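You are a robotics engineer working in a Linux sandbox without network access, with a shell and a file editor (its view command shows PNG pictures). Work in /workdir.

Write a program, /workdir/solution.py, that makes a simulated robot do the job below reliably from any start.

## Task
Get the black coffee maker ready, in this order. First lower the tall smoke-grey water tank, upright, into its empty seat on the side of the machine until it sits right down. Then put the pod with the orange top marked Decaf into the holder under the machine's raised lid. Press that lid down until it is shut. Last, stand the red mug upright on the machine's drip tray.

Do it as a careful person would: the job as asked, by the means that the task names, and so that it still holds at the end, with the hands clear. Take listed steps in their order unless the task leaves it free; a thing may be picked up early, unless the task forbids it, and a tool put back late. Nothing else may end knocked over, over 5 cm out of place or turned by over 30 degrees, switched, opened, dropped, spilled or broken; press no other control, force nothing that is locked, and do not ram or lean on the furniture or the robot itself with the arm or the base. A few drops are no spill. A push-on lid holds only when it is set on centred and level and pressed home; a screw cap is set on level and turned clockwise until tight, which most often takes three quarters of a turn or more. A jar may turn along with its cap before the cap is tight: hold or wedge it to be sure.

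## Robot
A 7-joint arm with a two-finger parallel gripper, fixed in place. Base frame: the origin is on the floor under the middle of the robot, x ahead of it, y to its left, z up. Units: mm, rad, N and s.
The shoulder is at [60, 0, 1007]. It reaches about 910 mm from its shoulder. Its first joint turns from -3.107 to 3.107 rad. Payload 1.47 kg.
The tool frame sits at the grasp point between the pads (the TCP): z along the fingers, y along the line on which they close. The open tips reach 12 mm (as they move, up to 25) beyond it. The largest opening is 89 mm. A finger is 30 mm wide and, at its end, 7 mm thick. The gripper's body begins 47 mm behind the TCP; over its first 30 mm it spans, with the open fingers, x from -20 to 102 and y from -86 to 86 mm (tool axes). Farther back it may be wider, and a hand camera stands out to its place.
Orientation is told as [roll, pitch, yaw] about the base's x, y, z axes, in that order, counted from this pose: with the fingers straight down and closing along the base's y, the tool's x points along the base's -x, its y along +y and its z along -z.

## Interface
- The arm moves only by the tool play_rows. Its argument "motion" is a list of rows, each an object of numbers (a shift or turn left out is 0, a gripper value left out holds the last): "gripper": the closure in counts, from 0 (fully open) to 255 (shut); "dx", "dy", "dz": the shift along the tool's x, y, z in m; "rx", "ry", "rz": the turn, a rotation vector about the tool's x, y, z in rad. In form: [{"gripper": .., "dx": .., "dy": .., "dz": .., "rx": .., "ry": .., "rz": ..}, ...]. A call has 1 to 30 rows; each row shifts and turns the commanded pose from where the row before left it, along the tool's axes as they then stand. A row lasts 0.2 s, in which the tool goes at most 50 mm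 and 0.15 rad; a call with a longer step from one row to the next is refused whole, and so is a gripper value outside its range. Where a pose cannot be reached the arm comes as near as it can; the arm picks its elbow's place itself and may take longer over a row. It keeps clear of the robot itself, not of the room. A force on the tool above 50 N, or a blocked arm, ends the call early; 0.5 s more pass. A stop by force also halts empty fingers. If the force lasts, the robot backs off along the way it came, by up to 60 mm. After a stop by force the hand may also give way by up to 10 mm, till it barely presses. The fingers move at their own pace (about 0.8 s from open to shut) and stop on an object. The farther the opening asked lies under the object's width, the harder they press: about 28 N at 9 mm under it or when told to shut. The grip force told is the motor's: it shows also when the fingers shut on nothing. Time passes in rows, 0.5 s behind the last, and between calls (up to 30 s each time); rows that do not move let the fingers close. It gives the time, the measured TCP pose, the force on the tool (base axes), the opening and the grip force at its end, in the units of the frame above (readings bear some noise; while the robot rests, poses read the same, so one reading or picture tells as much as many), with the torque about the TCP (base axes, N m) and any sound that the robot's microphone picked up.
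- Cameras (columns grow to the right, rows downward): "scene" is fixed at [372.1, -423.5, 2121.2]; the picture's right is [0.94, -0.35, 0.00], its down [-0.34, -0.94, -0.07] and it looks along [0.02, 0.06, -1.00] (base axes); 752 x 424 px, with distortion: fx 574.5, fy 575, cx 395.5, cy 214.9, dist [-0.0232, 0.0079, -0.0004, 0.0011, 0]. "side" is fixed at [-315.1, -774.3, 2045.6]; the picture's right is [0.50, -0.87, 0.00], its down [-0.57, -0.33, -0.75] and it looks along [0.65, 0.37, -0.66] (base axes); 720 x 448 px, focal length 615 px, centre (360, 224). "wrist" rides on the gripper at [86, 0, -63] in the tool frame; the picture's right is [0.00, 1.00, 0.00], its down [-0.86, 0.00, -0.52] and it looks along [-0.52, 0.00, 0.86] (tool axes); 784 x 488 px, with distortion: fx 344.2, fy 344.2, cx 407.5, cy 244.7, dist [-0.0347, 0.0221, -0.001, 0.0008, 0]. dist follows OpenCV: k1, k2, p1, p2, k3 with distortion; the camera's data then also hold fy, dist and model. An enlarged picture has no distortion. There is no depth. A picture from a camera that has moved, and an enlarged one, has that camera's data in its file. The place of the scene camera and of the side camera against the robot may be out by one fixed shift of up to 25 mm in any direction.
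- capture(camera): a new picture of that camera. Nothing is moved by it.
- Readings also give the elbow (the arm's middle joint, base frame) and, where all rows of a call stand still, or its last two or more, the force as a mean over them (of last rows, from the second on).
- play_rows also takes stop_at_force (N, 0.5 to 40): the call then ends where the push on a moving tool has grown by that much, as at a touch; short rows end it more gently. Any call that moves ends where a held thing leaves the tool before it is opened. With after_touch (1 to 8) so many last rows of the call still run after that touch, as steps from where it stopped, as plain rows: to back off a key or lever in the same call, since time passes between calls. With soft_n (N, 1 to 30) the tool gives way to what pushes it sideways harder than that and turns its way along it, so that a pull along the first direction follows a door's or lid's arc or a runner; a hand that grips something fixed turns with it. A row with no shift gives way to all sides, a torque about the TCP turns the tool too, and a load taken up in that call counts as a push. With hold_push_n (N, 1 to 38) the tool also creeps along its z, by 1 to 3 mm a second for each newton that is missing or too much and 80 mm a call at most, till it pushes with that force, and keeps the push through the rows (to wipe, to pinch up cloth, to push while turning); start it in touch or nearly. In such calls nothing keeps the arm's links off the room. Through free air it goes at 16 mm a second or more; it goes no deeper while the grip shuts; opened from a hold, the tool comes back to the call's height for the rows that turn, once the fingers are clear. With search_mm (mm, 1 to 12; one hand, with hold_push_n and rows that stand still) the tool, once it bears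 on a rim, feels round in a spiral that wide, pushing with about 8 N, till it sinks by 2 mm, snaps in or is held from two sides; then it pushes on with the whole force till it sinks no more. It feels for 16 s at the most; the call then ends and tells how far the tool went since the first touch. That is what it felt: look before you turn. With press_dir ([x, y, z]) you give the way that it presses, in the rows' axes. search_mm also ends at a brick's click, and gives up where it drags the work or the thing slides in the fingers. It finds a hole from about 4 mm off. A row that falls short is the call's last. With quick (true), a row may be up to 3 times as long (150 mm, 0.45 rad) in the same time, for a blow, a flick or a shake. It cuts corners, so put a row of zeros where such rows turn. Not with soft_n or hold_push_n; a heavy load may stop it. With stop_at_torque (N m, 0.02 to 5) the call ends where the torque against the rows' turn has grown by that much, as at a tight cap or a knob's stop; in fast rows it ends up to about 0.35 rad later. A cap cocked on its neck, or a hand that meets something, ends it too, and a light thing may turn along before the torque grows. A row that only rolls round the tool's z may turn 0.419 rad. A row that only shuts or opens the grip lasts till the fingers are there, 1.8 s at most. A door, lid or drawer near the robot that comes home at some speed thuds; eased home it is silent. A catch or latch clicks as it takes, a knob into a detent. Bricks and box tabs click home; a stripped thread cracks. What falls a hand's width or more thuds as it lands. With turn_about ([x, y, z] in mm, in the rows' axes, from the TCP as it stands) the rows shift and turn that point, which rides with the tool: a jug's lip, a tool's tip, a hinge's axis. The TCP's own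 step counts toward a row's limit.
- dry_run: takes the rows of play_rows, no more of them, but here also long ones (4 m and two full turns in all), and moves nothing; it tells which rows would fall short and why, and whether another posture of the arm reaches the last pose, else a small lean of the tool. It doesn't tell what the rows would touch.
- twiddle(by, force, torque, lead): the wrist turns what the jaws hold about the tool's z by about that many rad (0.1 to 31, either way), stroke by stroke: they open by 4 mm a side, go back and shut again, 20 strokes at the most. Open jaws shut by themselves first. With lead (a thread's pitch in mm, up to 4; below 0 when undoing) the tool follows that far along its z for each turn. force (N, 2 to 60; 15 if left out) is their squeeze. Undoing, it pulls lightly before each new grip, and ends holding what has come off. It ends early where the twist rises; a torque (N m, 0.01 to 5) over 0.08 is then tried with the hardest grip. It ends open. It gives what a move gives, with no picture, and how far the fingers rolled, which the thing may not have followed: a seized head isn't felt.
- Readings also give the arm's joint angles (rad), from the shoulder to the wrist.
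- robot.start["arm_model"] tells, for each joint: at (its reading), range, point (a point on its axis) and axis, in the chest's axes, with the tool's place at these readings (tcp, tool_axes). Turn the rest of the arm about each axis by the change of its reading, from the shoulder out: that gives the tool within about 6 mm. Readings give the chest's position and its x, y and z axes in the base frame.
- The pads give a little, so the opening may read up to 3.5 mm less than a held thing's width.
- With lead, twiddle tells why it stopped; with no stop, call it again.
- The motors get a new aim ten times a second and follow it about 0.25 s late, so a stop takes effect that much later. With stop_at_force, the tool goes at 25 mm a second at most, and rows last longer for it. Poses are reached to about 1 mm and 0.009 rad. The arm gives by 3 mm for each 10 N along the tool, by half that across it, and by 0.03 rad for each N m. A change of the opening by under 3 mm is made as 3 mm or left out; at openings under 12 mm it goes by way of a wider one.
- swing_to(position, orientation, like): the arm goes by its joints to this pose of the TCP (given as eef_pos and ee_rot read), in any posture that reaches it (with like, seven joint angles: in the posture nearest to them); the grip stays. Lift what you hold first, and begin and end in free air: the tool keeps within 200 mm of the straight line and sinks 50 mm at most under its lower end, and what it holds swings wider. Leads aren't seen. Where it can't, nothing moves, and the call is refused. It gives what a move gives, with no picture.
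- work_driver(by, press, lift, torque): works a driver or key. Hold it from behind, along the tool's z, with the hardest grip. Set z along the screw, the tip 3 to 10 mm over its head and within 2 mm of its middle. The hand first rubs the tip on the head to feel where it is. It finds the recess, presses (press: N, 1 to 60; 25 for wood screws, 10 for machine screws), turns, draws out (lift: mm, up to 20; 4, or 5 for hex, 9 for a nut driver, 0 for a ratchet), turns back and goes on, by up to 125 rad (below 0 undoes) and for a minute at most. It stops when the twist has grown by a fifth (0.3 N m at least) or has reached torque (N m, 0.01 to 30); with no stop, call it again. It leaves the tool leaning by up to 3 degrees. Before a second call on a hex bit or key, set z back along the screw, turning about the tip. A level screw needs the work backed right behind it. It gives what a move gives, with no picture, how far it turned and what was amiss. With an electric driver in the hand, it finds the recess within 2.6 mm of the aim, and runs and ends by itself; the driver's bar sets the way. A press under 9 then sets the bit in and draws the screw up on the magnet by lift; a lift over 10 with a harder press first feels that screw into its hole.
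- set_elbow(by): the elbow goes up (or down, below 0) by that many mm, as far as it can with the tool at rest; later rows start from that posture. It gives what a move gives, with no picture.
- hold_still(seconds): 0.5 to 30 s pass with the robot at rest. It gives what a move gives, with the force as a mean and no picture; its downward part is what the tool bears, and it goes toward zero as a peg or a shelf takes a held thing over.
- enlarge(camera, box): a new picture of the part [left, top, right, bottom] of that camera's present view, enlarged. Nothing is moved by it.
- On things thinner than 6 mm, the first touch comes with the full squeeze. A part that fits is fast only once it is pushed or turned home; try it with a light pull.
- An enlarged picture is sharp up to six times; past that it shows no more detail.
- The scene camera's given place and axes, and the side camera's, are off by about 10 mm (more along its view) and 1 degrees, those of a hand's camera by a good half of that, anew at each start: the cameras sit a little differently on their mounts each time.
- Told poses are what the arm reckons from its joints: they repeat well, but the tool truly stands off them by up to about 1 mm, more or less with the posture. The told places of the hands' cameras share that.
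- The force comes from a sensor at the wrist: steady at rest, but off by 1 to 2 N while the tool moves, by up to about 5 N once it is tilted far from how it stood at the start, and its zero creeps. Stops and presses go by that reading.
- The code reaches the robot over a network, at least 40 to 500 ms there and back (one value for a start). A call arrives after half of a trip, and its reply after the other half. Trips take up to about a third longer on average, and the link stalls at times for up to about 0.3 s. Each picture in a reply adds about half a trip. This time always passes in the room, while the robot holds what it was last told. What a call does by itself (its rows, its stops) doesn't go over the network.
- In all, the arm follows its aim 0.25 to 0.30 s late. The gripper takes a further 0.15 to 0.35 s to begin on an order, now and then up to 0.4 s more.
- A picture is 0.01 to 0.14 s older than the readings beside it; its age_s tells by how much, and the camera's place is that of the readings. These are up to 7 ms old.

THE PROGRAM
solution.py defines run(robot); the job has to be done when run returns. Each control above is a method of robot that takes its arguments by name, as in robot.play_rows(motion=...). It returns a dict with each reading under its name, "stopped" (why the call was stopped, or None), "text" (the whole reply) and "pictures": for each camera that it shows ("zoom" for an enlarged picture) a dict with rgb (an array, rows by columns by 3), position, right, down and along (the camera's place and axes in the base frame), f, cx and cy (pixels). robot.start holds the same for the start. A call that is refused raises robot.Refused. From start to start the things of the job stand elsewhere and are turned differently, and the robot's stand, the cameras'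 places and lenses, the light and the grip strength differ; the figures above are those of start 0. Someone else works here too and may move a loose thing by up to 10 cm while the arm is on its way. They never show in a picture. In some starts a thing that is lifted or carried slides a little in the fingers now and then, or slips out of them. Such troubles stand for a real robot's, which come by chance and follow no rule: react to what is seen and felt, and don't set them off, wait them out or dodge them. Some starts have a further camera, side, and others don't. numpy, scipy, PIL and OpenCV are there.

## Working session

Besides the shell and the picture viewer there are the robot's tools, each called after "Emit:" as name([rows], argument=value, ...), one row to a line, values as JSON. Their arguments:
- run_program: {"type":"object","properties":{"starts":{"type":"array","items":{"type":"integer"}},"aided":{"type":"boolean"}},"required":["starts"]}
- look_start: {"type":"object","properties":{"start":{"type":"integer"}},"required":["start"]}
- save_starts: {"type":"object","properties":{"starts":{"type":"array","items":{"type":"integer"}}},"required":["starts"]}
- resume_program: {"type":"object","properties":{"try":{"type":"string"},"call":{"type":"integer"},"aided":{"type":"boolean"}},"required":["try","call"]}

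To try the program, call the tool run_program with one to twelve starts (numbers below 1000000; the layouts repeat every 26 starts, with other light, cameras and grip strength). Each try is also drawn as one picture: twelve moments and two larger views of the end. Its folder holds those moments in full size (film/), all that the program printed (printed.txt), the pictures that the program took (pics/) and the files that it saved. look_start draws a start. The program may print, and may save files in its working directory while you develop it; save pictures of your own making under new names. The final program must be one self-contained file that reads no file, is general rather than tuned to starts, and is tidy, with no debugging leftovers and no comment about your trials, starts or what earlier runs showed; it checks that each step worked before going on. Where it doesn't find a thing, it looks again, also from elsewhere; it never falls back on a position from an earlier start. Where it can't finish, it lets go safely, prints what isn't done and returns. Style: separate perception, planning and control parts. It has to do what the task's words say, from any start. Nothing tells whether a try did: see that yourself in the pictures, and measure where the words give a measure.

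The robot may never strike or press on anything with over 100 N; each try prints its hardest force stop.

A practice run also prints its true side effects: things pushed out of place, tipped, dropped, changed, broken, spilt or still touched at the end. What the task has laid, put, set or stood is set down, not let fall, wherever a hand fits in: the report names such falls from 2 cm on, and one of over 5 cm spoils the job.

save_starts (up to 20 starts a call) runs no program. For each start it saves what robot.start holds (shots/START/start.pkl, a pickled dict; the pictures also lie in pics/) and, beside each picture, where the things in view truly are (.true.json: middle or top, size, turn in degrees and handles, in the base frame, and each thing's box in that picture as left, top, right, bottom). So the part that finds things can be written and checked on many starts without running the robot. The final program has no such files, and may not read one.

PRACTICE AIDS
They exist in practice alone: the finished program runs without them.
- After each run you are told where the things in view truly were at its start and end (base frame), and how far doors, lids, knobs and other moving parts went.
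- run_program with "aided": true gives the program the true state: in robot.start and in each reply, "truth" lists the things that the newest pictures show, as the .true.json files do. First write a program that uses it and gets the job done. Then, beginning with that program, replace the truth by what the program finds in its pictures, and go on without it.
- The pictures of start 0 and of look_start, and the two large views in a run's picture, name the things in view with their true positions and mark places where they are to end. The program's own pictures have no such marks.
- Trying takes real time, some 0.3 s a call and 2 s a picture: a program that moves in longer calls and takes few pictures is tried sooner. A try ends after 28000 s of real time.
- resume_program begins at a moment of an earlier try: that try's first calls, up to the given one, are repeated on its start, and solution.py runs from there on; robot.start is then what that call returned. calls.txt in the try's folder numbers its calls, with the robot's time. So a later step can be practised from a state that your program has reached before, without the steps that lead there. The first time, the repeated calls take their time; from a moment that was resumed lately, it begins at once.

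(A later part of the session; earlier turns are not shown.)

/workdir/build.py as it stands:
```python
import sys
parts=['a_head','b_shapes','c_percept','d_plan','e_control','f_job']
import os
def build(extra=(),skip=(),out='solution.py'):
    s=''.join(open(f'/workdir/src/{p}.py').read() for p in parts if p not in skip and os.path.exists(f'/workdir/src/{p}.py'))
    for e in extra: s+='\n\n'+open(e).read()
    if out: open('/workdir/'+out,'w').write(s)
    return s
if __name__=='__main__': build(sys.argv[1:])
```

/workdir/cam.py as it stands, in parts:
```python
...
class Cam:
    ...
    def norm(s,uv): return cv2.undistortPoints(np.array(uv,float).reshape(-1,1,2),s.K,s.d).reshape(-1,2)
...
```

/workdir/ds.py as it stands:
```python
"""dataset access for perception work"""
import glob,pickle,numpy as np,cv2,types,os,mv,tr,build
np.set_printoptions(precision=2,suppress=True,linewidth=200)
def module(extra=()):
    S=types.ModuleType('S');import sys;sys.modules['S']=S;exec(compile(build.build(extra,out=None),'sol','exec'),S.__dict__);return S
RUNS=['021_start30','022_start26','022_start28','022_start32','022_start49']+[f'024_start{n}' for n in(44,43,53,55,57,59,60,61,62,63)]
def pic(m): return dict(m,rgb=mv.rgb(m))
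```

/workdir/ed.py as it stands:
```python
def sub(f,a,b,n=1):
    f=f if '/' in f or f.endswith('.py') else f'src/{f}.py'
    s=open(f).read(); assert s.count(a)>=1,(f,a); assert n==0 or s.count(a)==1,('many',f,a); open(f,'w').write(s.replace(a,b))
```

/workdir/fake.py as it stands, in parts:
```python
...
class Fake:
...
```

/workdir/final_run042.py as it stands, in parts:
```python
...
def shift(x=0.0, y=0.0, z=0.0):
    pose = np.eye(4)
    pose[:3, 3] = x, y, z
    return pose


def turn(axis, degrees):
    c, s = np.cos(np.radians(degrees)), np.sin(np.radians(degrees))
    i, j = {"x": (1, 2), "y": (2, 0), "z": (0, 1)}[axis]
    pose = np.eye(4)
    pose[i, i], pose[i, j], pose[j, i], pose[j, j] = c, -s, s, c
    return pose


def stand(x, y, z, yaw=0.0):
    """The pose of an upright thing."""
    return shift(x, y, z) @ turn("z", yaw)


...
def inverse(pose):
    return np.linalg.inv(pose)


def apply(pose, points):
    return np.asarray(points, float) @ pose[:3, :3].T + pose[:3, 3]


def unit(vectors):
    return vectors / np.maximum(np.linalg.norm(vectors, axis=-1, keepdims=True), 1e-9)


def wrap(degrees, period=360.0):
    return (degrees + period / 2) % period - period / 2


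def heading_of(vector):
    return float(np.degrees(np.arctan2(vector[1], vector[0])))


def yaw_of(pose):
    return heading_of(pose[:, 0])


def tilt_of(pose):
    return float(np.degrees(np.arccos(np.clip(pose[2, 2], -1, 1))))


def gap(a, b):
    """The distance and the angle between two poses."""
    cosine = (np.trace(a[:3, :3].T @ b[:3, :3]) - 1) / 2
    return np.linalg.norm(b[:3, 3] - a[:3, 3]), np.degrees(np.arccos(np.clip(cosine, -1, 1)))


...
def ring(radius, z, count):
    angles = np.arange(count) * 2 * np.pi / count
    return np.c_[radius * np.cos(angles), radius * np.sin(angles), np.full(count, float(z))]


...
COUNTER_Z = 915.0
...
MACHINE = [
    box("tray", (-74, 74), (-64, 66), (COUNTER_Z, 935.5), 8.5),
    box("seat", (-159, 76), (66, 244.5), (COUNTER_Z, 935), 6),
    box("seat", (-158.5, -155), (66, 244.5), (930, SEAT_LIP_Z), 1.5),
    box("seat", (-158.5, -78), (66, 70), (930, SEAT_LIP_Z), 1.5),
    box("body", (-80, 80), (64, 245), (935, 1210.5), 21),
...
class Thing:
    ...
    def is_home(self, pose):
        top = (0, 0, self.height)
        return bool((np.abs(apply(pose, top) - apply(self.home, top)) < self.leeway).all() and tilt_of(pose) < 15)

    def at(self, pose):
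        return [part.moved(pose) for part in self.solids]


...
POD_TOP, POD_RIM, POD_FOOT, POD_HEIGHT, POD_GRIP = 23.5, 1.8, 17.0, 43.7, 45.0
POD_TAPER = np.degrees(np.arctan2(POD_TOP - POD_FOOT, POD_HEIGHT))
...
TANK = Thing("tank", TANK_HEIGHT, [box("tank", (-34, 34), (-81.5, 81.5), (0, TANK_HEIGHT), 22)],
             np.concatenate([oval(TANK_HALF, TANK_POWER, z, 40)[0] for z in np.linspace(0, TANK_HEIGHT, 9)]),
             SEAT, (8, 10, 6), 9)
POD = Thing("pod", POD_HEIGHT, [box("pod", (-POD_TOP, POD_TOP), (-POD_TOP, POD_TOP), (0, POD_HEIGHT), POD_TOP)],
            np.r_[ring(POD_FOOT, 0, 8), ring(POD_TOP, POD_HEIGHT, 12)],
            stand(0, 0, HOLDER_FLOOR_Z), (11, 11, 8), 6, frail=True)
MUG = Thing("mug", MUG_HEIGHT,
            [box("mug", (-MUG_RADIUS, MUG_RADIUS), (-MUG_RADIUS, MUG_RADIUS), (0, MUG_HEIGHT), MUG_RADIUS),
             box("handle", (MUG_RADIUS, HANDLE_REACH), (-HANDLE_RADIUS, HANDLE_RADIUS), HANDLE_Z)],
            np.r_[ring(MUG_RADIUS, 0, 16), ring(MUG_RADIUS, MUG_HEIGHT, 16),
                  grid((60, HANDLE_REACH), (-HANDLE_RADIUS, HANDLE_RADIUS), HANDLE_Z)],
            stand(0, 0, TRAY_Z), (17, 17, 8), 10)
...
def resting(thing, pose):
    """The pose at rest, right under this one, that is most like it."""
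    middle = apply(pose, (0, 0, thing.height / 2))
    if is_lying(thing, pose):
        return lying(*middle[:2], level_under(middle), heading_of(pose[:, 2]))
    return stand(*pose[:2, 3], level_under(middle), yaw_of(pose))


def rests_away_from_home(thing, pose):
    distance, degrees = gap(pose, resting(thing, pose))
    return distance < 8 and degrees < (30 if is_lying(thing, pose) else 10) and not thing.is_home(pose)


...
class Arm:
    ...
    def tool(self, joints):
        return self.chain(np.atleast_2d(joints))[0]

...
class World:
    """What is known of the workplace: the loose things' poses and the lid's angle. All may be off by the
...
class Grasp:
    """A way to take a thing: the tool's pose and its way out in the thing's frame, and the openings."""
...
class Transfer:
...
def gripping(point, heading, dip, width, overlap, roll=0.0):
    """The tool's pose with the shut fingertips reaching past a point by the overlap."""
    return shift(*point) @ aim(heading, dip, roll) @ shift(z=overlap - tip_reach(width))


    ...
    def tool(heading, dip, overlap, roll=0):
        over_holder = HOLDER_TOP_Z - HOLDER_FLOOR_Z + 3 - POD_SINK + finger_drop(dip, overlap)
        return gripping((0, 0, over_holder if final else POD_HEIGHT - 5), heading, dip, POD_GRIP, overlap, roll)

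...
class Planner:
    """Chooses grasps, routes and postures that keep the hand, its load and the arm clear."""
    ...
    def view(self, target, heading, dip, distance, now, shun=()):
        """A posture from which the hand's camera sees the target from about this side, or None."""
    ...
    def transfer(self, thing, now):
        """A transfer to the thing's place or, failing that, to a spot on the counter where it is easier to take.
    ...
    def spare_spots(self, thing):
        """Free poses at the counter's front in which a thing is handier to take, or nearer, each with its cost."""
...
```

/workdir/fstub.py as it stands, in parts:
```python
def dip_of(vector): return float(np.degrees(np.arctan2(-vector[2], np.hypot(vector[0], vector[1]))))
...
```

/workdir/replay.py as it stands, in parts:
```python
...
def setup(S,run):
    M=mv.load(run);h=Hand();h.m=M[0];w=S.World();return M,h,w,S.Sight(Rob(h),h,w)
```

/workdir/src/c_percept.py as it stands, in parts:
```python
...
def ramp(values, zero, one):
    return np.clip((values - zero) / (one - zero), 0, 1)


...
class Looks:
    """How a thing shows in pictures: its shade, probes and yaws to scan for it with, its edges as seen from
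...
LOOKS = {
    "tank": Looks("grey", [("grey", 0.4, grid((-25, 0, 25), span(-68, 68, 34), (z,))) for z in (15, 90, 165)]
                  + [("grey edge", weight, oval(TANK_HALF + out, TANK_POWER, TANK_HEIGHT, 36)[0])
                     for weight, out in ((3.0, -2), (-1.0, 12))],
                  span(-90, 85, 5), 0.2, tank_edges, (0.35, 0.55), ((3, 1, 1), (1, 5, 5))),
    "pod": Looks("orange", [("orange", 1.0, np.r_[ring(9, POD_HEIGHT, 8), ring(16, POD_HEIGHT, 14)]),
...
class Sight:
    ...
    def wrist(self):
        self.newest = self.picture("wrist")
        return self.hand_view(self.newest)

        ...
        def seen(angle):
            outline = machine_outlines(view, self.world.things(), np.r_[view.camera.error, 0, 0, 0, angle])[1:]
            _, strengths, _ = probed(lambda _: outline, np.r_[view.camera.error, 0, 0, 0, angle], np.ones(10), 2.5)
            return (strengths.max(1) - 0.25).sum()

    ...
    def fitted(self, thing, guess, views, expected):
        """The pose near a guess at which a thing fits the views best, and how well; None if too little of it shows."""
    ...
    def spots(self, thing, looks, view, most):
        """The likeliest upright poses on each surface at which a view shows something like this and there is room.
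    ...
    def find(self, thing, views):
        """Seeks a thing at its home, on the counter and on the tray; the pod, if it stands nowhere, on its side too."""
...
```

```bash
cd /workdir && cat > x.py <<'EOF'
from ed import sub
import re
sub('b_shapes','''def lying(x, y, z, heading):
    """The pose of a pod on its side at a spot, its top towards a heading and its y axis upward."""
    return (stand(x, y, z + (POD_TOP + POD_FOOT) / 2 - 0.3, heading + 90) @ turn("x", 90 - POD_TAPER)
            @ shift(z=-POD_HEIGHT / 2))


def is_lying(thing, pose):
    return thing is POD and tilt_of(pose) > 45
''','''# Tilts of a pod that has fallen: against the tray's edge, on its side, about to sink onto its side, on its top.
LEANING, LYING, SINKING, UPENDED = 50.0, 90 - POD_TAPER, 112.0, 180.0


def tipped(x, y, z, heading, tilt):
    """The pose of a pod that touches a surface, its middle over a spot, tilted this far towards a heading."""
    along, across = np.cos(np.radians(tilt)) * POD_HEIGHT / 2, np.sin(np.radians(tilt))
    height = max(POD_FOOT * across + along, POD_TOP * across - along)
    return stand(x, y, z + height, heading + 90) @ turn("x", tilt) @ shift(z=-POD_HEIGHT / 2)


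def is_tipped(thing, pose):
    return thing is POD and tilt_of(pose) > 35


def is_upended(pose):
    return tilt_of(pose) > 135
''')
sub('b_shapes','''    if is_lying(thing, pose):
        return lying(*middle[:2], level_under(middle), heading_of(pose[:, 2]))
''','''    if is_upended(pose):
        return tipped(*middle[:2], level_under(middle), yaw_of(pose) - 90, UPENDED)
    if is_tipped(thing, pose):
        return tipped(*middle[:2], level_under(middle), heading_of(pose[:, 2]), LYING)
''')
sub('b_shapes','''    distance, degrees = gap(pose, resting(thing, pose))
    return distance < 8 and degrees < (30 if is_lying(thing, pose) else 10) and not thing.is_home(pose)
''','''    if is_tipped(thing, pose):
        return tilt_of(pose) > (LEANING + LYING) / 2
    distance, degrees = gap(pose, resting(thing, pose))
    return distance < 8 and degrees < 10 and not thing.is_home(pose)
''')
sub('c_percept','''    "lying pod": Looks("white or orange", [("white or orange", 1.0, np.r_[ring(6, 20, 6), ring(14, 20, 12)]),
                                           ("white", -1.0, ring(42, 20, 24))],
                       np.zeros(1), 0.45, cup_edges, (0.35, 0.6), None),''','''    "tipped pod": Looks("white or orange", [("white or orange", 1.0, np.r_[ring(6, 20, 6), ring(14, 20, 12)]),
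                                            ("white", -1.0, ring(42, 20, 24))],
                        np.zeros(1), 0.45, cup_edges, (0.35, 0.6), None),''')
sub('c_percept','''LOOKS["lying pod" if is_lying(thing, pose) else thing.name]''','''LOOKS["tipped pod" if is_tipped(thing, pose) else thing.name]''')
sub('c_percept','''            if is_lying(thing, guess):
                end_on = min(abs(unit(view.eye - guess[:3, 3]) @ guess[:3, 2]) for view in views)
                degrees, mm = (0, 9 * ramp(end_on, 0.85, 0.6), 0), (6, 1, 5)
''','''        if is_tipped(thing, guess) and not is_upended(guess):
            side_on = ramp(min(abs(unit(view.eye - guess[:3, 3]) @ guess[:3, 2]) for view in views), 0.85, 0.6)
            leans = not rests_away_from_home(thing, guess)
            degrees, mm = (5 * leans * side_on, 9 * side_on, 0), (6, 1 + 3 * leans, 5)
''')
sub('c_percept','''        if is_lying(thing, guess) and not expected:''','''        if is_tipped(thing, guess) and not expected:''')
sub('c_percept','''the pod, if it stands nowhere, on its side too."""''','''the pod, if it stands nowhere, tipped too."""''')
sub('c_percept','''            fits += [self.fitted(POD, lying(*spot[:3, 3], heading), [view], False) for view in views
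                     for spot in self.spots(POD, LOOKS["lying pod"], view, 2) for heading in range(0, 360, 20)]
''','''            fits += [self.fitted(POD, guess, [view], False) for view in views
                     for spot in self.spots(POD, LOOKS["tipped pod"], view, 2) for guess in ways_to_fall(*spot[:3, 3])]
''')
sub('b_shapes','''def level_under(point):''','''def ways_to_fall(x, y, z):
    """The poses in which a pod may have come to rest at a spot."""
    lying, leaning = ([tipped(x, y, z, heading, tilt) for heading in range(0, 360, 20)] for tilt in (LYING, LEANING))
    propped = [pose for pose in leaning if abs(MACHINE[0].distance(apply(pose, (0, -POD_TOP, POD_HEIGHT)))) < 8]
    return [tipped(x, y, z, 0, UPENDED)] + lying + propped * (z == COUNTER_Z)


def level_under(point):''')
sub('f_job','is_lying(plan.thing, plan.route[0])','is_tipped(plan.thing, plan.route[0])')
sub('d_plan','''    is taken by its sides to stand it up, or by its ends to shift it."""''','''    is taken by its sides to stand it up, or by its ends to shift it; one whose top is out of reach, by its cup."""''')
sub('d_plan','''    for side, dip in () if final else itertools.product((90, -90), (10, 17, 25, 45, 65, 85, 105)):
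''','''    for side, dip in itertools.product((90, -90), (10, 17, 25, 45, 65, 85, 105)):
''')
sub('d_plan','''    upright, rolled = ((12, 18), ()) if final else ((-71, -64, -48, -28, -8, 20, 45, 65), (-8, 15, 40, 62, 77, 88))
    for dip, roll in [(dip, 0) for dip in upright] + [(dip, 180) for dip in rolled]:
        grip = tool(-90, dip, 10, roll)
        yield Grasp("side", grip, [-back * grip[:3, 2] for back in (35, 60)], 68, POD_GRIP, 3 + abs(dip + 8) / 60)
''','''    upright, rolled = ((12, 18), ()) if final else ((-71, -64, -48, -28, -8, 20, 45, 65), (-8, 15, 40, 62, 77, 88))
    for dip, roll in [(dip, 0) for dip in upright] + [(dip, 180) for dip in rolled]:
        yield head_on("side", tool(-90, dip, 10, roll), 68, POD_GRIP, 3 + abs(dip + 8) / 60)
    if final:
        return
    for dip, roll in [(-20, 180), (-30, 180), (-38, 0), (-53, 0), (-68, 0), (-85, 0), (-95, 0)]:
        yield head_on("cup", gripping((0, 0, POD_HEIGHT / 2 - 2), -90, dip, POD_WAIST, 8, roll), 68, POD_WAIST, 6)
''')
sub('d_plan','''        yield Grasp("ends", grip, [-back * grip[:3, 2] for back in (35, 60)], 62, POD_HEIGHT,
                    4 + abs(dip - 55) / 60)
''','''        yield head_on("ends", grip, 62, POD_HEIGHT, 4 + abs(dip - 55) / 60)
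''')
sub('d_plan','''gripping((0, 0, over_holder if final else POD_HEIGHT - 5), heading, dip, POD_GRIP, overlap, roll)

''','''gripping((0, 0, over_holder if final else POD_HEIGHT - 5), heading, dip, POD_GRIP, overlap, roll)

    def head_on(kind, grip, opening, width, cost):
        return Grasp(kind, grip, [-back * grip[:3, 2] for back in (35, 60)], opening, width, cost)

''')
sub('b_shapes','''POD_TOP, POD_RIM, POD_FOOT, POD_HEIGHT, POD_GRIP = 23.5, 1.8, 17.0, 43.7, 45.0
''','''POD_TOP, POD_RIM, POD_FOOT, POD_HEIGHT = 23.5, 1.8, 17.0, 43.7
POD_GRIP, POD_WAIST = 45.0, 42.0
''')
sub('d_plan','''            if thing is not MUG or not 45 <= abs(wrap(yaw - np.clip(bearing + 15, 50, 90))) <= 160:
                yield goal, cost
            elif then < was - 70:
                yield goal, cost + 3
            if is_lying(thing, pose) and abs(wrap(yaw - bearing)) > 70:
                yield lying(x, y, COUNTER_Z, yaw), cost + 3
''','''            top_in_reach = abs(wrap(yaw - bearing)) > 70
            if is_upended(pose):
                yield tipped(x, y, COUNTER_Z, yaw, SINKING), cost + 3 * (not top_in_reach)
            elif thing is not MUG or not 45 <= abs(wrap(yaw - np.clip(bearing + 15, 50, 90))) <= 160:
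                yield goal, cost
                if is_tipped(thing, pose) and top_in_reach:
                    yield tipped(x, y, COUNTER_Z, yaw, LYING), cost + 3
            elif then < was - 70:
                yield goal, cost + 3
''')
sub('d_plan','''        """Over the counter to a spare spot."""
        grasps, lifts = {"tank": (tank_grasps, (17, 55, 110)), "pod": (pod_grasps, (12, 115)),
                         "mug": (mug_grasps, (6,))}[thing.name]
        goals = list(self.spare_spots(thing))
        for flip in (0, 180) if thing is TANK else (0,):
            start = self.world.poses[thing.name] @ turn("z", flip)
''','''        """Over the counter to a spare spot. The thing's pose may be taken with any spin that leaves it the same."""
        pose, goals = self.world.poses[thing.name], list(self.spare_spots(thing))
        grasps, lifts, spins = {
            "tank": (tank_grasps, (17, 55, 110), (0, 180)),
            "pod": (pod_grasps, (60, 115), range(0, 360, 30)) if is_upended(pose) else (pod_grasps, (12, 115), (0,)),
            "mug": (mug_grasps, (6,), (0,))}[thing.name]
        for start in (pose @ turn("z", spin) for spin in spins):
''')
sub('d_plan','across < 75 or is_lying(thing, goal)','across < 75 or is_tipped(thing, goal)')
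EOF
PYTHONPATH=$PYTHONPATH:/workdir python3 x.py && awk 'length>120' src/*.py; cat > r19.py <<'EOF'
"""find on harness pictures vs truth"""
import ds,mv,numpy as np,replay,sys,glob,os,time
np.set_printoptions(precision=0,suppress=True,linewidth=200)
S=ds.module()
for run in sys.argv[1:]:
    M,h,w,s=replay.setup(S,run);seen={};bad=0;n=0
    for i,m in enumerate(M):
        if m['cam']!='wrist' or m['tag'] not in('look_at','check_place') or m['T'].get('pod_tilt',0)<30: continue
        c=S.apply(m['T']['pod'],(0,0,21.5));k=tuple(np.round(c/8));seen[k]=seen.get(k,0)+1
        if seen[k]>(8 if m['T']['pod_tilt']!=82 else 2) or c[2]<900: continue
        h.m=m;h.base=m['base'];w.poses=dict(m['W']);w.lid=m['lid'];s.cameras['wrist'].base=m['base'];s.cameras['wrist'].error=m['err']
        v=s.wrist();t=time.process_time();P=s.find(S.POD,[v]);t=time.process_time()-t;n+=1
        ok=P is not None and abs(S.tilt_of(P)-m['T']['pod_tilt'])<3 and np.linalg.norm(S.apply(P,(0,0,21.5))-c)<4
        if not ok: print(run,i,m['tag'],'true',c,m['T']['pod_tilt'],'->',None if P is None else (S.apply(P,(0,0,21.5))-c,round(S.tilt_of(P)),round(S.heading_of(P[:,2]))),f'{t:.1f}s dist {np.linalg.norm(v.eye-c):.0f}')
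    print(run,n)
EOF
export OMP_NUM_THREADS=1; python3 r19.py 043_start0 043_start6 > /tmp/a.txt 2>&1 & python3 r19.py 043_start9 043_start3 043_start17; wait; cat /tmp/a.txt
```

```text
Traceback (most recent call last):
  File "/workdir/r19.py", line 12, in <module>
    v=s.wrist();t=time.process_time();P=s.find(S.POD,[v]);t=time.process_time()-t;n+=1
                                        ~~~~~~^^^^^^^^^^^
  File "sol", line 951, in find
  File "sol", line 292, in ways_to_fall
TypeError: can't multiply sequence by non-int of type 'numpy.bool'Traceback (most recent call last):
  File "/workdir/r19.py", line 12, in <module>
    v=s.wrist();t=time.process_time();P=s.find(S.POD,[v]);t=time.process_time()-t;n+=1
                                        ~~~~~~^^^^^^^^^^^
  File "sol", line 951, in find
  File "sol", line 292, in ways_to_fall
TypeError: can't multiply sequence by non-int of type 'numpy.bool'
```

```bash
cd /workdir && cat > x.py <<'EOF'
from ed import sub
sub('b_shapes','+ lying + propped * (z == COUNTER_Z)','+ lying + (propped if z == COUNTER_Z else [])')
EOF
PYTHONPATH=$PYTHONPATH:/workdir python3 x.py; export OMP_NUM_THREADS=1; python3 r19.py 043_start0 043_start6 > /tmp/a.txt 2>&1 & python3 r19.py 043_start9 043_start3 043_start17; wait; cat /tmp/a.txt
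```

```text
043_start9 42 check_place true [ 231. -141.  934.] 82 -> None 1.5s dist 213
043_start9 58 check_place true [ -77. -122.  936.] 180 -> None 1.9s dist 153
043_start9 12
043_start3 32 check_place true [ -54. -170.  934.] 82 -> None 1.6s dist 177
043_start3 8
043_start17 51 check_place true [  -9. -145.  934.] 82 -> None 1.6s dist 187
043_start17 10
043_start0 126 check_place true [122. -89. 936.] 180 -> None 1.4s dist 268
043_start0 127 check_place true [122. -89. 936.] 180 -> None 1.0s dist 209
043_start0 128 check_place true [122. -89. 936.] 180 -> None 1.3s dist 167
043_start0 18
043_start6 2
```

```bash
cd /workdir && cat > q8.py <<'EOF'
"""planner only: chains of transfers for fallen pods"""
import sys,time,ds,numpy as np,fake,io,contextlib
S=ds.module(['fstub.py'])
kind=sys.argv[2]
for n in eval(sys.argv[1]):
    f=fake.Fake(S,n);rng=np.random.default_rng(n);mug=S.inverse(f.M)@f.P['mug'];out=[]
    for k in range(2):
        while True:
            x,y=rng.uniform(-110,130),rng.uniform(-165,-95)
            P=dict(up=S.tipped(x,y,915,rng.uniform(0,360),180),lean=S.tipped(rng.uniform(-40,40),-88,915,rng.uniform(80,100),50),
                   tray=S.tipped(rng.uniform(-40,40),-90,915,rng.uniform(0,180),S.LYING),ly=S.tipped(x,y,915,rng.uniform(0,360),S.LYING))[kind]
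            if min(s.distance(P[:3,3]) for s in S.MUG.at(mug))>45: break
        w=S.World(dict(tank=S.SEAT,mug=mug,pod=P),62);pl=S.Planner(f.marm,w);seq=[];t=time.process_time()
        for i in range(6):
            with contextlib.redirect_stdout(io.StringIO()): p=pl.transfer(S.POD,f.q)
            if p is None: seq.append('NONE');break
            g=p.route[0]@p.grasp.tool
            seq.append(f'{p.thing.name[0]}{"" if p.final else "*"}{p.grasp.kind}{p.cost:.0f}/d{S.dip_of(g[:,2]):.0f}')
            if p.final: break
            w.poses[p.thing.name]=S.resting(p.thing,p.route[-1])
        else: seq.append('LOOP')
        out.append(f'{S.apply(P,(0,0,22))[:2].round()} '+' '.join(seq)+f' {time.process_time()-t:.0f}s')
    print(n,' | '.join(out),flush=True)
EOF
export OMP_NUM_THREADS=1; python3 q8.py "range(0,26,2)" up > /tmp/a.txt 2>&1 & python3 q8.py "range(1,26,2)" up; wait; cat /tmp/a.txt
```

```text
1 [ 13. -98.] p*cup14/d30 ptop16/d80 7s | [  22. -163.] p*cup11/d85 p*side11/d74 pside12/d80 14s
3 [ -89. -148.] p*cup11/d85 pside13/d86 8s | [  66. -157.] p*cup11/d85 p*ends13/d80 p*ends13/d80 pside14/d86 13s
5 [  83. -108.] p*cup13/d68 p*ends13/d80 pside18/d86 12s | [-98. -95.] p*cup12/d68 pside13/d86 7s
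7 [  40. -102.] p*cup14/d53 ptop12/d83 7s | [  81. -132.] p*cup12/d85 p*side11/d74 ptop12/d83 11s
9 [  99. -145.] p*cup12/d85 p*side11/d74 pside13/d80 14s | [-104. -134.] p*cup13/d53 pside14/d80 8s
11 [ -79. -130.] p*cup12/d85 p*ends13/d80 pside15/d86 12s | [ 118. -121.] p*cup12/d85 p*ends13/d80 p*side10/d74 pside13/d80 16s
13 [  98. -105.] p*cup13/d68 p*side11/d74 ptop11/d77 10s | [108. -96.] p*cup13/d68 p*side11/d74 ptop11/d77 10s
15 [  56. -108.] p*cup13/d68 p*ends13/d80 pside18/d86 12s | [ -0. -97.] p*cup14/d20 p*top11/d76 ptop8/d21 10s
17 [  93. -154.] p*cup11/d85 pside12/d86 9s | [  67. -164.] p*cup11/d85 pside12/d86 9s
19 [  -9. -100.] p*cup14/d20 p*top11/d76 ptop8/d21 10s | [ -35. -101.] p*cup14/d20 p*top11/d76 ptop8/d21 9s
21 [  77. -123.] p*cup11/d68 p*side11/d74 p*side10/d74 pside15/d86 10s | [ 120. -118.] p*cup12/d85 p*side11/d74 p*side10/d74 pside15/d86 10s
23 [  57. -120.] p*cup12/d68 p*ends13/d80 p*ends13/d80 pside14/d86 8s | [  62. -132.] p*cup11/d85 p*ends13/d80 p*ends13/d80 pside14/d86 9s
25 [ -71. -165.] p*cup11/d85 p*ends13/d80 pside15/d86 9s | [ -81. -149.] p*cup11/d85 ptop10/d83 7s
0 [  43. -146.] p*cup12/d85 p*side10/d74 pside16/d86 11s | [  20. -100.] p*cup14/d53 ptop11/d80 6s
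2 [ -47. -144.] p*cup11/d85 pside13/d86 8s | [ -44. -119.] p*cup12/d85 pside13/d86 7s
4 [ 116. -129.] p*cup11/d85 p*ends13/d80 pside18/d86 14s | [  99. -127.] p*cup11/d85 p*ends13/d80 pside18/d86 13s
6 [  19. -141.] p*cup11/d85 p*side11/d74 pside12/d80 10s | [  53. -156.] p*cup11/d85 p*side11/d74 pside12/d80 10s
8 [-32. -96.] p*cup14/d53 ptop12/d83 6s | [ -84. -131.] p*cup11/d85 pside13/d86 9s
10 [ 119. -150.] p*cup11/d85 p*side11/d74 ptop11/d83 12s | [ -8. -98.] p*cup14/d30 p*top11/d76 ptop8/d21 11s
12 [-50. -99.] p*cup13/d68 p*ends13/d80 p*ends13/d64 pside14/d86 12s | [   2. -100.] p*cup13/d68 p*ends13/d80 p*ends13/d80 pside15/d86 10s
14 [  89. -140.] p*cup11/d85 p*side11/d74 p*side10/d74 pside15/d86 17s | [   2. -125.] p*cup12/d68 p*side11/d74 pside12/d80 12s
16 [  26. -135.] p*cup12/d85 p*side10/d74 pside13/d80 11s | [ -99. -109.] p*cup12/d68 ptop12/d83 9s
18 [ -14. -115.] p*cup13/d68 p*ends13/d80 pside15/d86 11s | [   4. -156.] p*cup12/d85 p*ends13/d80 pside15/d86 12s
20 [ -43. -133.] p*cup12/d85 p*ends13/d80 pside15/d86 8s | [  57. -134.] p*cup12/d85 p*ends13/d80 pside15/d86 7s
22 [ -22. -151.] p*cup11/d85 p*side11/d74 pside12/d80 9s | [ -98. -126.] p*cup11/d68 pside13/d86 7s
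24 [ -31. -137.] p*cup11/d85 p*ends13/d80 pside15/d86 9s | [  68. -108.] p*cup13/d68 p*side11/d74 ptop11/d83 7s
```

```bash
cd /workdir && export OMP_NUM_THREADS=1; python3 q8.py "range(0,26,1)" lean > /tmp/a.txt 2>&1 & python3 q8.py "range(0,26,1)" tray; wait; echo; cat /tmp/a.txt
```

```text
0 [ 33. -90.] p*cup22/d52 p*side10/d74 pside16/d86 5s | [-37. -90.] p*ends19/d64 ptop11/d83 3s
1 [ -6. -90.] p*ends18/d44 p*side10/d74 pside16/d86 9s | [ 23. -90.] NONE 0s
2 [ 18. -90.] p*ends20/d44 pside20/d86 3s | [ 14. -90.] p*cup22/d44 p*ends13/d80 p*ends13/d80 pside14/d86 7s
3 [ -5. -90.] p*cup21/d44 p*ends13/d80 p*ends13/d80 pside14/d86 7s | [  7. -90.] p*ends19/d64 ptop9/d83 3s
4 [-10. -90.] p*ends17/d44 pside14/d86 3s | [ 23. -90.] p*ends14/d44 pside12/d80 3s
5 [ -9. -90.] p*cup22/d44 pside13/d86 3s | [ 38. -90.] p*ends16/d44 pside18/d86 5s
6 [ 11. -90.] p*cup23/d44 p*side11/d74 pside12/d80 5s | [ 38. -90.] p*ends17/d44 pside14/d86 3s
7 [ 30. -90.] p*ends17/d44 ptop12/d80 3s | [ -4. -90.] p*cup21/d62 pside13/d80 3s
8 [ -9. -90.] p*cup22/d44 pside14/d86 3s | [-25. -90.] p*ends17/d44 pside15/d86 3s
9 [ 33. -90.] p*ends19/d25 p*top9/d89 ptop8/d21 6s | [ 26. -90.] p*ends14/d44 pside13/d80 3s
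10 [-29. -90.] p*cup25/d62 ptop9/d83 3s | [ 20. -90.] p*ends17/d44 pside14/d86 3s
11 [ 34. -90.] p*ends21/d44 ptop12/d80 3s | [-18. -90.] p*ends21/d44 ptop12/d80 3s
12 [-22. -90.] p*cup24/d44 p*ends13/d80 p*ends13/d64 pside15/d86 6s | [-19. -90.] p*cup21/d44 p*ends13/d80 p*ends13/d64 pside15/d86 6s
13 [ 36. -90.] p*cup21/d44 p*ends13/d80 p*side11/d74 ptop11/d83 8s | [ -5. -90.] p*ends18/d44 pside15/d86 3s
14 [  4. -90.] p*ends21/d44 p*side10/d74 pside15/d86 7s | [ 19. -90.] p*cup23/d44 p*side11/d74 pside15/d86 6s
15 [-28. -90.] p*ends20/d64 p*ends13/d80 pside14/d86 5s | [ 35. -90.] p*ends16/d44 NONE 4s
16 [-38. -90.] p*ends17/d44 pside15/d86 3s | [ 15. -90.] p*ends16/d44 p*side10/d74 pside13/d80 6s
17 [ -9. -90.] p*cup22/d44 pside12/d86 3s | [ 40. -90.] p*ends17/d44 pside14/d86 3s
18 [  5. -90.] p*cup22/d44 p*ends13/d80 pside15/d86 5s | [ 31. -90.] p*ends16/d44 p*side10/d74 pside13/d80 7s
19 [ 17. -90.] p*ends18/d44 pside14/d86 3s | [  9. -90.] p*ends21/d64 p*ends13/d80 pside14/d86 5s
20 [-34. -90.] p*ends19/d44 ptop12/d83 3s | [-34. -90.] p*ends18/d44 ptop12/d83 3s
21 [ 39. -90.] p*cup24/d44 p*side11/d74 p*side10/d74 pside15/d86 8s | [-23. -90.] p*ends18/d25 pside15/d86 2s
22 [ 39. -90.] p*ends17/d44 pside18/d86 5s | [-14. -90.] p*ends21/d44 ptop13/d80 3s
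23 [ 28. -90.] p*ends22/d44 pside20/d86 3s | [ -4. -90.] NONE 0s
24 [  5. -90.] p*ends17/d44 pside15/d86 3s | [-38. -90.] p*ends17/d44 pside15/d86 3s
25 [-25. -90.] p*ends14/d44 pside12/d80 3s | [ 23. -90.] p*ends18/d44 pside15/d80 2s

0 [-39. -88.] p*side9/d65 ptop9/d21 3s | [-40. -88.] p*side9/d65 ptop9/d21 3s
1 [ 36. -88.] p*side13/d42 pside16/d86 5s | [  3. -88.] p*side13/d65 ptop13/d77 2s
2 [-33. -88.] p*side13/d65 ptop7/d21 3s | [-28. -88.] p*side13/d65 p*side10/d83 ptop7/d21 6s
3 [  7. -88.] p*side13/d65 p*top12/d68 ptop7/d21 6s | [  1. -88.] p*side13/d65 p*top13/d76 ptop8/d21 6s
4 [-34. -88.] p*side13/d65 ptop14/d83 2s | [ -2. -88.] p*side13/d65 ptop17/d77 3s
5 [-17. -88.] p*side14/d65 ptop17/d77 3s | [-21. -88.] p*side13/d65 ptop17/d77 3s
6 [-10. -88.] p*side13/d65 p*top11/d76 ptop8/d21 6s | [ 28. -88.] p*side12/d65 ptop8/d21 3s
7 [-22. -88.] p*side13/d65 ptop16/d80 2s | [-18. -88.] p*side13/d65 ptop16/d80 2s
8 [ 23. -88.] p*side11/d65 ptop8/d21 4s | [-19. -88.] p*side10/d65 ptop8/d21 3s
9 [ 22. -88.] p*side13/d65 ptop12/d80 2s | [-35. -88.] p*side16/d65 ptop12/d80 2s
10 [-28. -88.] p*side13/d22 pside13/d86 3s | [-13. -88.] p*side13/d65 ptop15/d83 2s
11 [-38. -88.] p*side12/d65 ptop13/d77 2s | [  1. -88.] p*side12/d65 ptop16/d80 2s
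12 [-26. -88.] p*side11/d65 ptop8/d21 3s | [  3. -88.] p*side12/d65 ptop8/d21 3s
13 [-19. -88.] p*side14/d65 ptop12/d83 2s | [ 25. -88.] p*side14/d65 ptop12/d83 2s
14 [ 29. -88.] p*side13/d65 ptop13/d77 3s | [-35. -88.] p*side13/d65 ptop12/d77 2s
15 [-36. -88.] p*side12/d65 ptop14/d83 2s | [ 28. -88.] p*side12/d42 p*ends13/d80 pside18/d86 8s
16 [-12. -88.] p*side12/d65 ptop15/d80 2s | [ 16. -88.] p*side13/d65 ptop16/d80 2s
17 [-11. -88.] p*side13/d65 ptop16/d83 3s | [  8. -88.] p*side14/d65 ptop16/d83 3s
18 [-33. -88.] p*side12/d65 ptop13/d77 2s | [ 19. -88.] p*side12/d65 ptop16/d80 2s
19 [-35. -88.] p*side13/d65 ptop14/d83 2s | [ -5. -88.] p*side13/d65 ptop17/d77 3s
20 [  2. -88.] p*side12/d65 ptop17/d83 3s | [-18. -88.] p*side10/d65 ptop8/d21 3s
21 [-33. -88.] p*side13/d65 ptop13/d77 2s | [ 14. -88.] p*side13/d65 ptop12/d83 2s
22 [ 12. -88.] p*side13/d65 ptop17/d77 3s | [-36. -88.] p*side13/d65 ptop13/d83 2s
23 [-31. -88.] p*side13/d65 p*top14/d76 ptop7/d21 6s | [-12. -88.] p*side14/d65 p*top12/d68 ptop7/d21 6s
24 [  1. -88.] p*side11/d65 ptop8/d21 4s | [ -7. -88.] p*side12/d65 ptop8/d21 4s
25 [-11. -88.] p*side13/d65 ptop8/d21 3s | [ 33. -88.] p*side11/d65 ptop8/d21 3s
```

```bash
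cd /workdir; sed 's/left=4/left=0/' devdrop.py > devdrop0.py; python3 build.py dev.py devdrop0.py; grep -n "capture" runs/043_start9/calls.txt | awk '$2>395 && $2<410'; grep "capture" runs/043_start6/calls.txt | awk '$2>220 && $2<240'; grep "capture" runs/043_start0/calls.txt | awk '$2>880 && $2<905'
```

```text
219:219 395.1 s capture
222:222 401.0 s capture
147 224.5 s capture
149 227.7 s capture
154 233.7 s capture
589 881.1 s capture
592 885.0 s capture
602 902.9 s capture
603 903.8 s capture
```

Emit:
resume_program(try="043_start9", call=222, aided=true)

```text
start 9: the program ran to its end; ended at 401 s after 0 calls; force stops 0; side effects: pod was dropped, not set down; coffee pod was let fall 8 cm into its place; picture: runs/044_start9/film.png
truly, at the start (base frame, mm): water tank middle [120.0, 490.0, 1040.0], turned 0.0 degrees; water tank seat top [112.0, 722.0, 935.0], turned 0.0 degrees; coffee pod middle [239.0, 434.0, 936.0], turned -161.0 degrees; pod holder top [230.0, 565.0, 1130.0], turned 0.0 degrees; pod lid middle [230.0, 587.0, 1240.0], turned to 61.9 degrees (shut 0.0, open 75.0); mug middle [458.0, 550.0, 963.0], turned -100.0 degrees; drip tray top [230.0, 565.0, 935.0], turned 0.0 degrees
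truly, at the end (base frame, mm): water tank middle [113.0, 723.0, 1060.0], turned -1.0 degrees; coffee pod middle [153.0, 443.0, 936.0], turned -54.0 degrees; pod holder top [230.0, 565.0, 1130.0], turned 0.0 degrees; pod lid middle [230.0, 587.0, 1239.0], turned to 61.8 degrees (shut 0.0, open 75.0); mug middle [458.0, 550.0, 963.0], turned -100.0 degrees; drip tray top [230.0, 565.0, 935.0], turned 0.0 degrees; pod coffee maker middle [191.0, 655.0, 1062.0], turned 0.0 degrees; small cup button middle [195.0, 705.0, 1212.0], slid to -0.0 (shut 0.0, open 2.0); large cup button middle [265.0, 705.0, 1212.0], slid to -0.0 (shut 0.0, open 2.0); coffee maker power button middle [230.0, 765.0, 1212.0], slid to -0.0 (shut 0.0, open 2.0)
truly, parts that move: pod lid turns from 0 (shut) to 75 (open) degrees: 61.9 at the start, 61.8 to 61.9 on the way, 61.8 at the end; large cup button slides from 0 (shut) to 2 (open) mm: -0 at the start, -0 to -0 on the way, -0 at the end; small cup button slides from 0 (shut) to 2 (open) mm: -0 at the start, -0 to -0 on the way, -0 at the end; coffee maker power button slides from 0 (shut) to 2 (open) mm: -0 at the start, -0 to -0 on the way, -0 at the end; disc tray slides from 0 (shut) to 135 (open) mm: 0 at the start, 0 to 0 on the way, 0 at the end; radio power button slides from 0 (shut) to 2 (open) mm: -0 at the start, -0 to -0 on the way, -0 at the end; disc play button slides from 0 (shut) to 2 (open) mm: -0 at the start, -0 to -0 on the way, -0 at the end; next track button slides from 0 (shut) to 2 (open) mm: -0 at the start, -0 to -0 on the way, -0 at the end
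Stopped: the coffee maker is nowhere to be seen. Not done: the tank is not in its seat; the pod is not in the holder; the lid is not shut; the mug is not on the drip tray.
```

Emit:
resume_program(try="043_start6", call=147, aided=true)

```text
start 6: the program ran to its end; ended at 225 s after 0 calls; force stops 0; side effects: pod was dropped, not set down; coffee pod was let fall 7 cm into its place; picture: runs/045_start6/film.png
truly, at the start (base frame, mm): water tank middle [562.0, -63.0, 1040.0], turned -134.0 degrees; water tank seat top [731.0, 148.0, 935.0], turned -45.0 degrees; coffee pod middle [819.0, -191.0, 936.0], turned -102.0 degrees; pod holder top [704.0, -46.0, 1130.0], turned -45.0 degrees; pod lid middle [719.0, -31.0, 1240.0], turned to 61.9 degrees (shut 0.0, open 75.0); mug middle [775.0, -322.0, 963.0], turned 52.0 degrees; drip tray top [704.0, -46.0, 935.0], turned -45.0 degrees
truly, at the end (base frame, mm): water tank middle [732.0, 148.0, 1060.0], turned -45.0 degrees; coffee pod middle [632.0, -99.0, 942.0], turned -61.0 degrees; pod holder top [704.0, -46.0, 1130.0], turned -45.0 degrees; pod lid middle [719.0, -31.0, 1240.0], turned to 61.8 degrees (shut 0.0, open 75.0); mug middle [775.0, -322.0, 963.0], turned 52.0 degrees; drip tray top [704.0, -46.0, 935.0], turned -45.0 degrees; pod coffee maker middle [739.0, 46.0, 1062.0], turned -45.0 degrees; small cup button middle [778.0, 78.0, 1212.0], slid to -0.0 (shut 0.0, open 2.0); large cup button middle [827.0, 28.0, 1212.0], slid to -0.0 (shut 0.0, open 2.0); coffee maker power button middle [845.0, 95.0, 1212.0], slid to -0.0 (shut 0.0, open 2.0)
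truly, parts that move: pod lid turns from 0 (shut) to 75 (open) degrees: 61.9 at the start, 61.8 to 61.9 on the way, 61.8 at the end; large cup button slides from 0 (shut) to 2 (open) mm: -0 at the start, -0 to -0 on the way, -0 at the end; small cup button slides from 0 (shut) to 2 (open) mm: -0 at the start, -0 to -0 on the way, -0 at the end; coffee maker power button slides from 0 (shut) to 2 (open) mm: -0 at the start, -0 to -0 on the way, -0 at the end; disc tray slides from 0 (shut) to 135 (open) mm: 0 at the start, 0 to 0 on the way, 0 at the end; radio power button slides from 0 (shut) to 2 (open) mm: -0 at the start, -0 to -0 on the way, -0 at the end; coffee drawer slides from 0 (shut) to 444 (open) mm: 0 at the start, 0 to 0 on the way, 0 at the end; chip clip jaw turns from 0 (shut) to 24 (open) degrees: -0 at the start, -0 to -0 on the way, -0 at the end
Stopped: the coffee maker is nowhere to be seen. Not done: the tank is not in its seat; the pod is not in the holder; the lid is not shut; the mug is not on the drip tray.
```

Emit:
resume_program(try="043_start9", call=221, aided=true)

```text
start 9: the program ran to its end; ended at 401 s after 0 calls; force stops 0; side effects: pod was dropped, not set down; coffee pod was let fall 8 cm into its place; picture: runs/046_start9/film.png
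truly, at the start (base frame, mm): water tank middle [120.0, 490.0, 1040.0], turned 0.0 degrees; water tank seat top [112.0, 722.0, 935.0], turned 0.0 degrees; coffee pod middle [239.0, 434.0, 936.0], turned -161.0 degrees; pod holder top [230.0, 565.0, 1130.0], turned 0.0 degrees; pod lid middle [230.0, 587.0, 1240.0], turned to 61.9 degrees (shut 0.0, open 75.0); mug middle [458.0, 550.0, 963.0], turned -100.0 degrees; drip tray top [230.0, 565.0, 935.0], turned 0.0 degrees
truly, at the end (base frame, mm): water tank middle [113.0, 723.0, 1060.0], turned -1.0 degrees; coffee pod middle [153.0, 443.0, 936.0], turned -54.0 degrees; pod holder top [230.0, 565.0, 1130.0], turned 0.0 degrees; pod lid middle [230.0, 587.0, 1239.0], turned to 61.8 degrees (shut 0.0, open 75.0); mug middle [458.0, 550.0, 963.0], turned -100.0 degrees; drip tray top [230.0, 565.0, 935.0], turned 0.0 degrees; pod coffee maker middle [191.0, 655.0, 1062.0], turned 0.0 degrees; small cup button middle [195.0, 705.0, 1212.0], slid to -0.0 (shut 0.0, open 2.0); large cup button middle [265.0, 705.0, 1212.0], slid to -0.0 (shut 0.0, open 2.0); coffee maker power button middle [230.0, 765.0, 1212.0], slid to -0.0 (shut 0.0, open 2.0)
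truly, parts that move: pod lid turns from 0 (shut) to 75 (open) degrees: 61.9 at the start, 61.8 to 61.9 on the way, 61.8 at the end; large cup button slides from 0 (shut) to 2 (open) mm: -0 at the start, -0 to -0 on the way, -0 at the end; small cup button slides from 0 (shut) to 2 (open) mm: -0 at the start, -0 to -0 on the way, -0 at the end; coffee maker power button slides from 0 (shut) to 2 (open) mm: -0 at the start, -0 to -0 on the way, -0 at the end; disc tray slides from 0 (shut) to 135 (open) mm: 0 at the start, 0 to 0 on the way, 0 at the end; radio power button slides from 0 (shut) to 2 (open) mm: -0 at the start, -0 to -0 on the way, -0 at the end; disc play button slides from 0 (shut) to 2 (open) mm: -0 at the start, -0 to -0 on the way, -0 at the end; next track button slides from 0 (shut) to 2 (open) mm: -0 at the start, -0 to -0 on the way, -0 at the end
Stopped: the coffee maker is nowhere to be seen. Not done: the tank is not in its seat; the pod is not in the holder; the lid is not shut; the mug is not on the drip tray.
```

Emit:
resume_program(try="043_start6", call=146, aided=true)

```text
start 6: the program ran to its end; ended at 224 s after 0 calls; force stops 0; side effects: pod was dropped, not set down; coffee pod was let fall 7 cm into its place; picture: runs/047_start6/film.png
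truly, at the start (base frame, mm): water tank middle [562.0, -63.0, 1040.0], turned -134.0 degrees; water tank seat top [731.0, 148.0, 935.0], turned -45.0 degrees; coffee pod middle [819.0, -191.0, 936.0], turned -102.0 degrees; pod holder top [704.0, -46.0, 1130.0], turned -45.0 degrees; pod lid middle [719.0, -31.0, 1240.0], turned to 61.9 degrees (shut 0.0, open 75.0); mug middle [775.0, -322.0, 963.0], turned 52.0 degrees; drip tray top [704.0, -46.0, 935.0], turned -45.0 degrees
truly, at the end (base frame, mm): water tank middle [732.0, 148.0, 1060.0], turned -45.0 degrees; coffee pod middle [632.0, -99.0, 942.0], turned -61.0 degrees; pod holder top [704.0, -46.0, 1130.0], turned -45.0 degrees; pod lid middle [719.0, -31.0, 1240.0], turned to 61.8 degrees (shut 0.0, open 75.0); mug middle [775.0, -322.0, 963.0], turned 52.0 degrees; drip tray top [704.0, -46.0, 935.0], turned -45.0 degrees; pod coffee maker middle [739.0, 46.0, 1062.0], turned -45.0 degrees; small cup button middle [778.0, 78.0, 1212.0], slid to -0.0 (shut 0.0, open 2.0); large cup button middle [827.0, 28.0, 1212.0], slid to -0.0 (shut 0.0, open 2.0); coffee maker power button middle [845.0, 95.0, 1212.0], slid to -0.0 (shut 0.0, open 2.0)
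truly, parts that move: pod lid turns from 0 (shut) to 75 (open) degrees: 61.9 at the start, 61.8 to 61.9 on the way, 61.8 at the end; large cup button slides from 0 (shut) to 2 (open) mm: -0 at the start, -0 to -0 on the way, -0 at the end; small cup button slides from 0 (shut) to 2 (open) mm: -0 at the start, -0 to -0 on the way, -0 at the end; coffee maker power button slides from 0 (shut) to 2 (open) mm: -0 at the start, -0 to -0 on the way, -0 at the end; disc tray slides from 0 (shut) to 135 (open) mm: 0 at the start, 0 to 0 on the way, 0 at the end; radio power button slides from 0 (shut) to 2 (open) mm: -0 at the start, -0 to -0 on the way, -0 at the end; coffee drawer slides from 0 (shut) to 444 (open) mm: 0 at the start, 0 to 0 on the way, 0 at the end; chip clip jaw turns from 0 (shut) to 24 (open) degrees: -0 at the start, -0 to -0 on the way, -0 at the end
Stopped: the coffee maker is nowhere to be seen. Not done: the tank is not in its seat; the pod is not in the holder; the lid is not shut; the mug is not on the drip tray.
```

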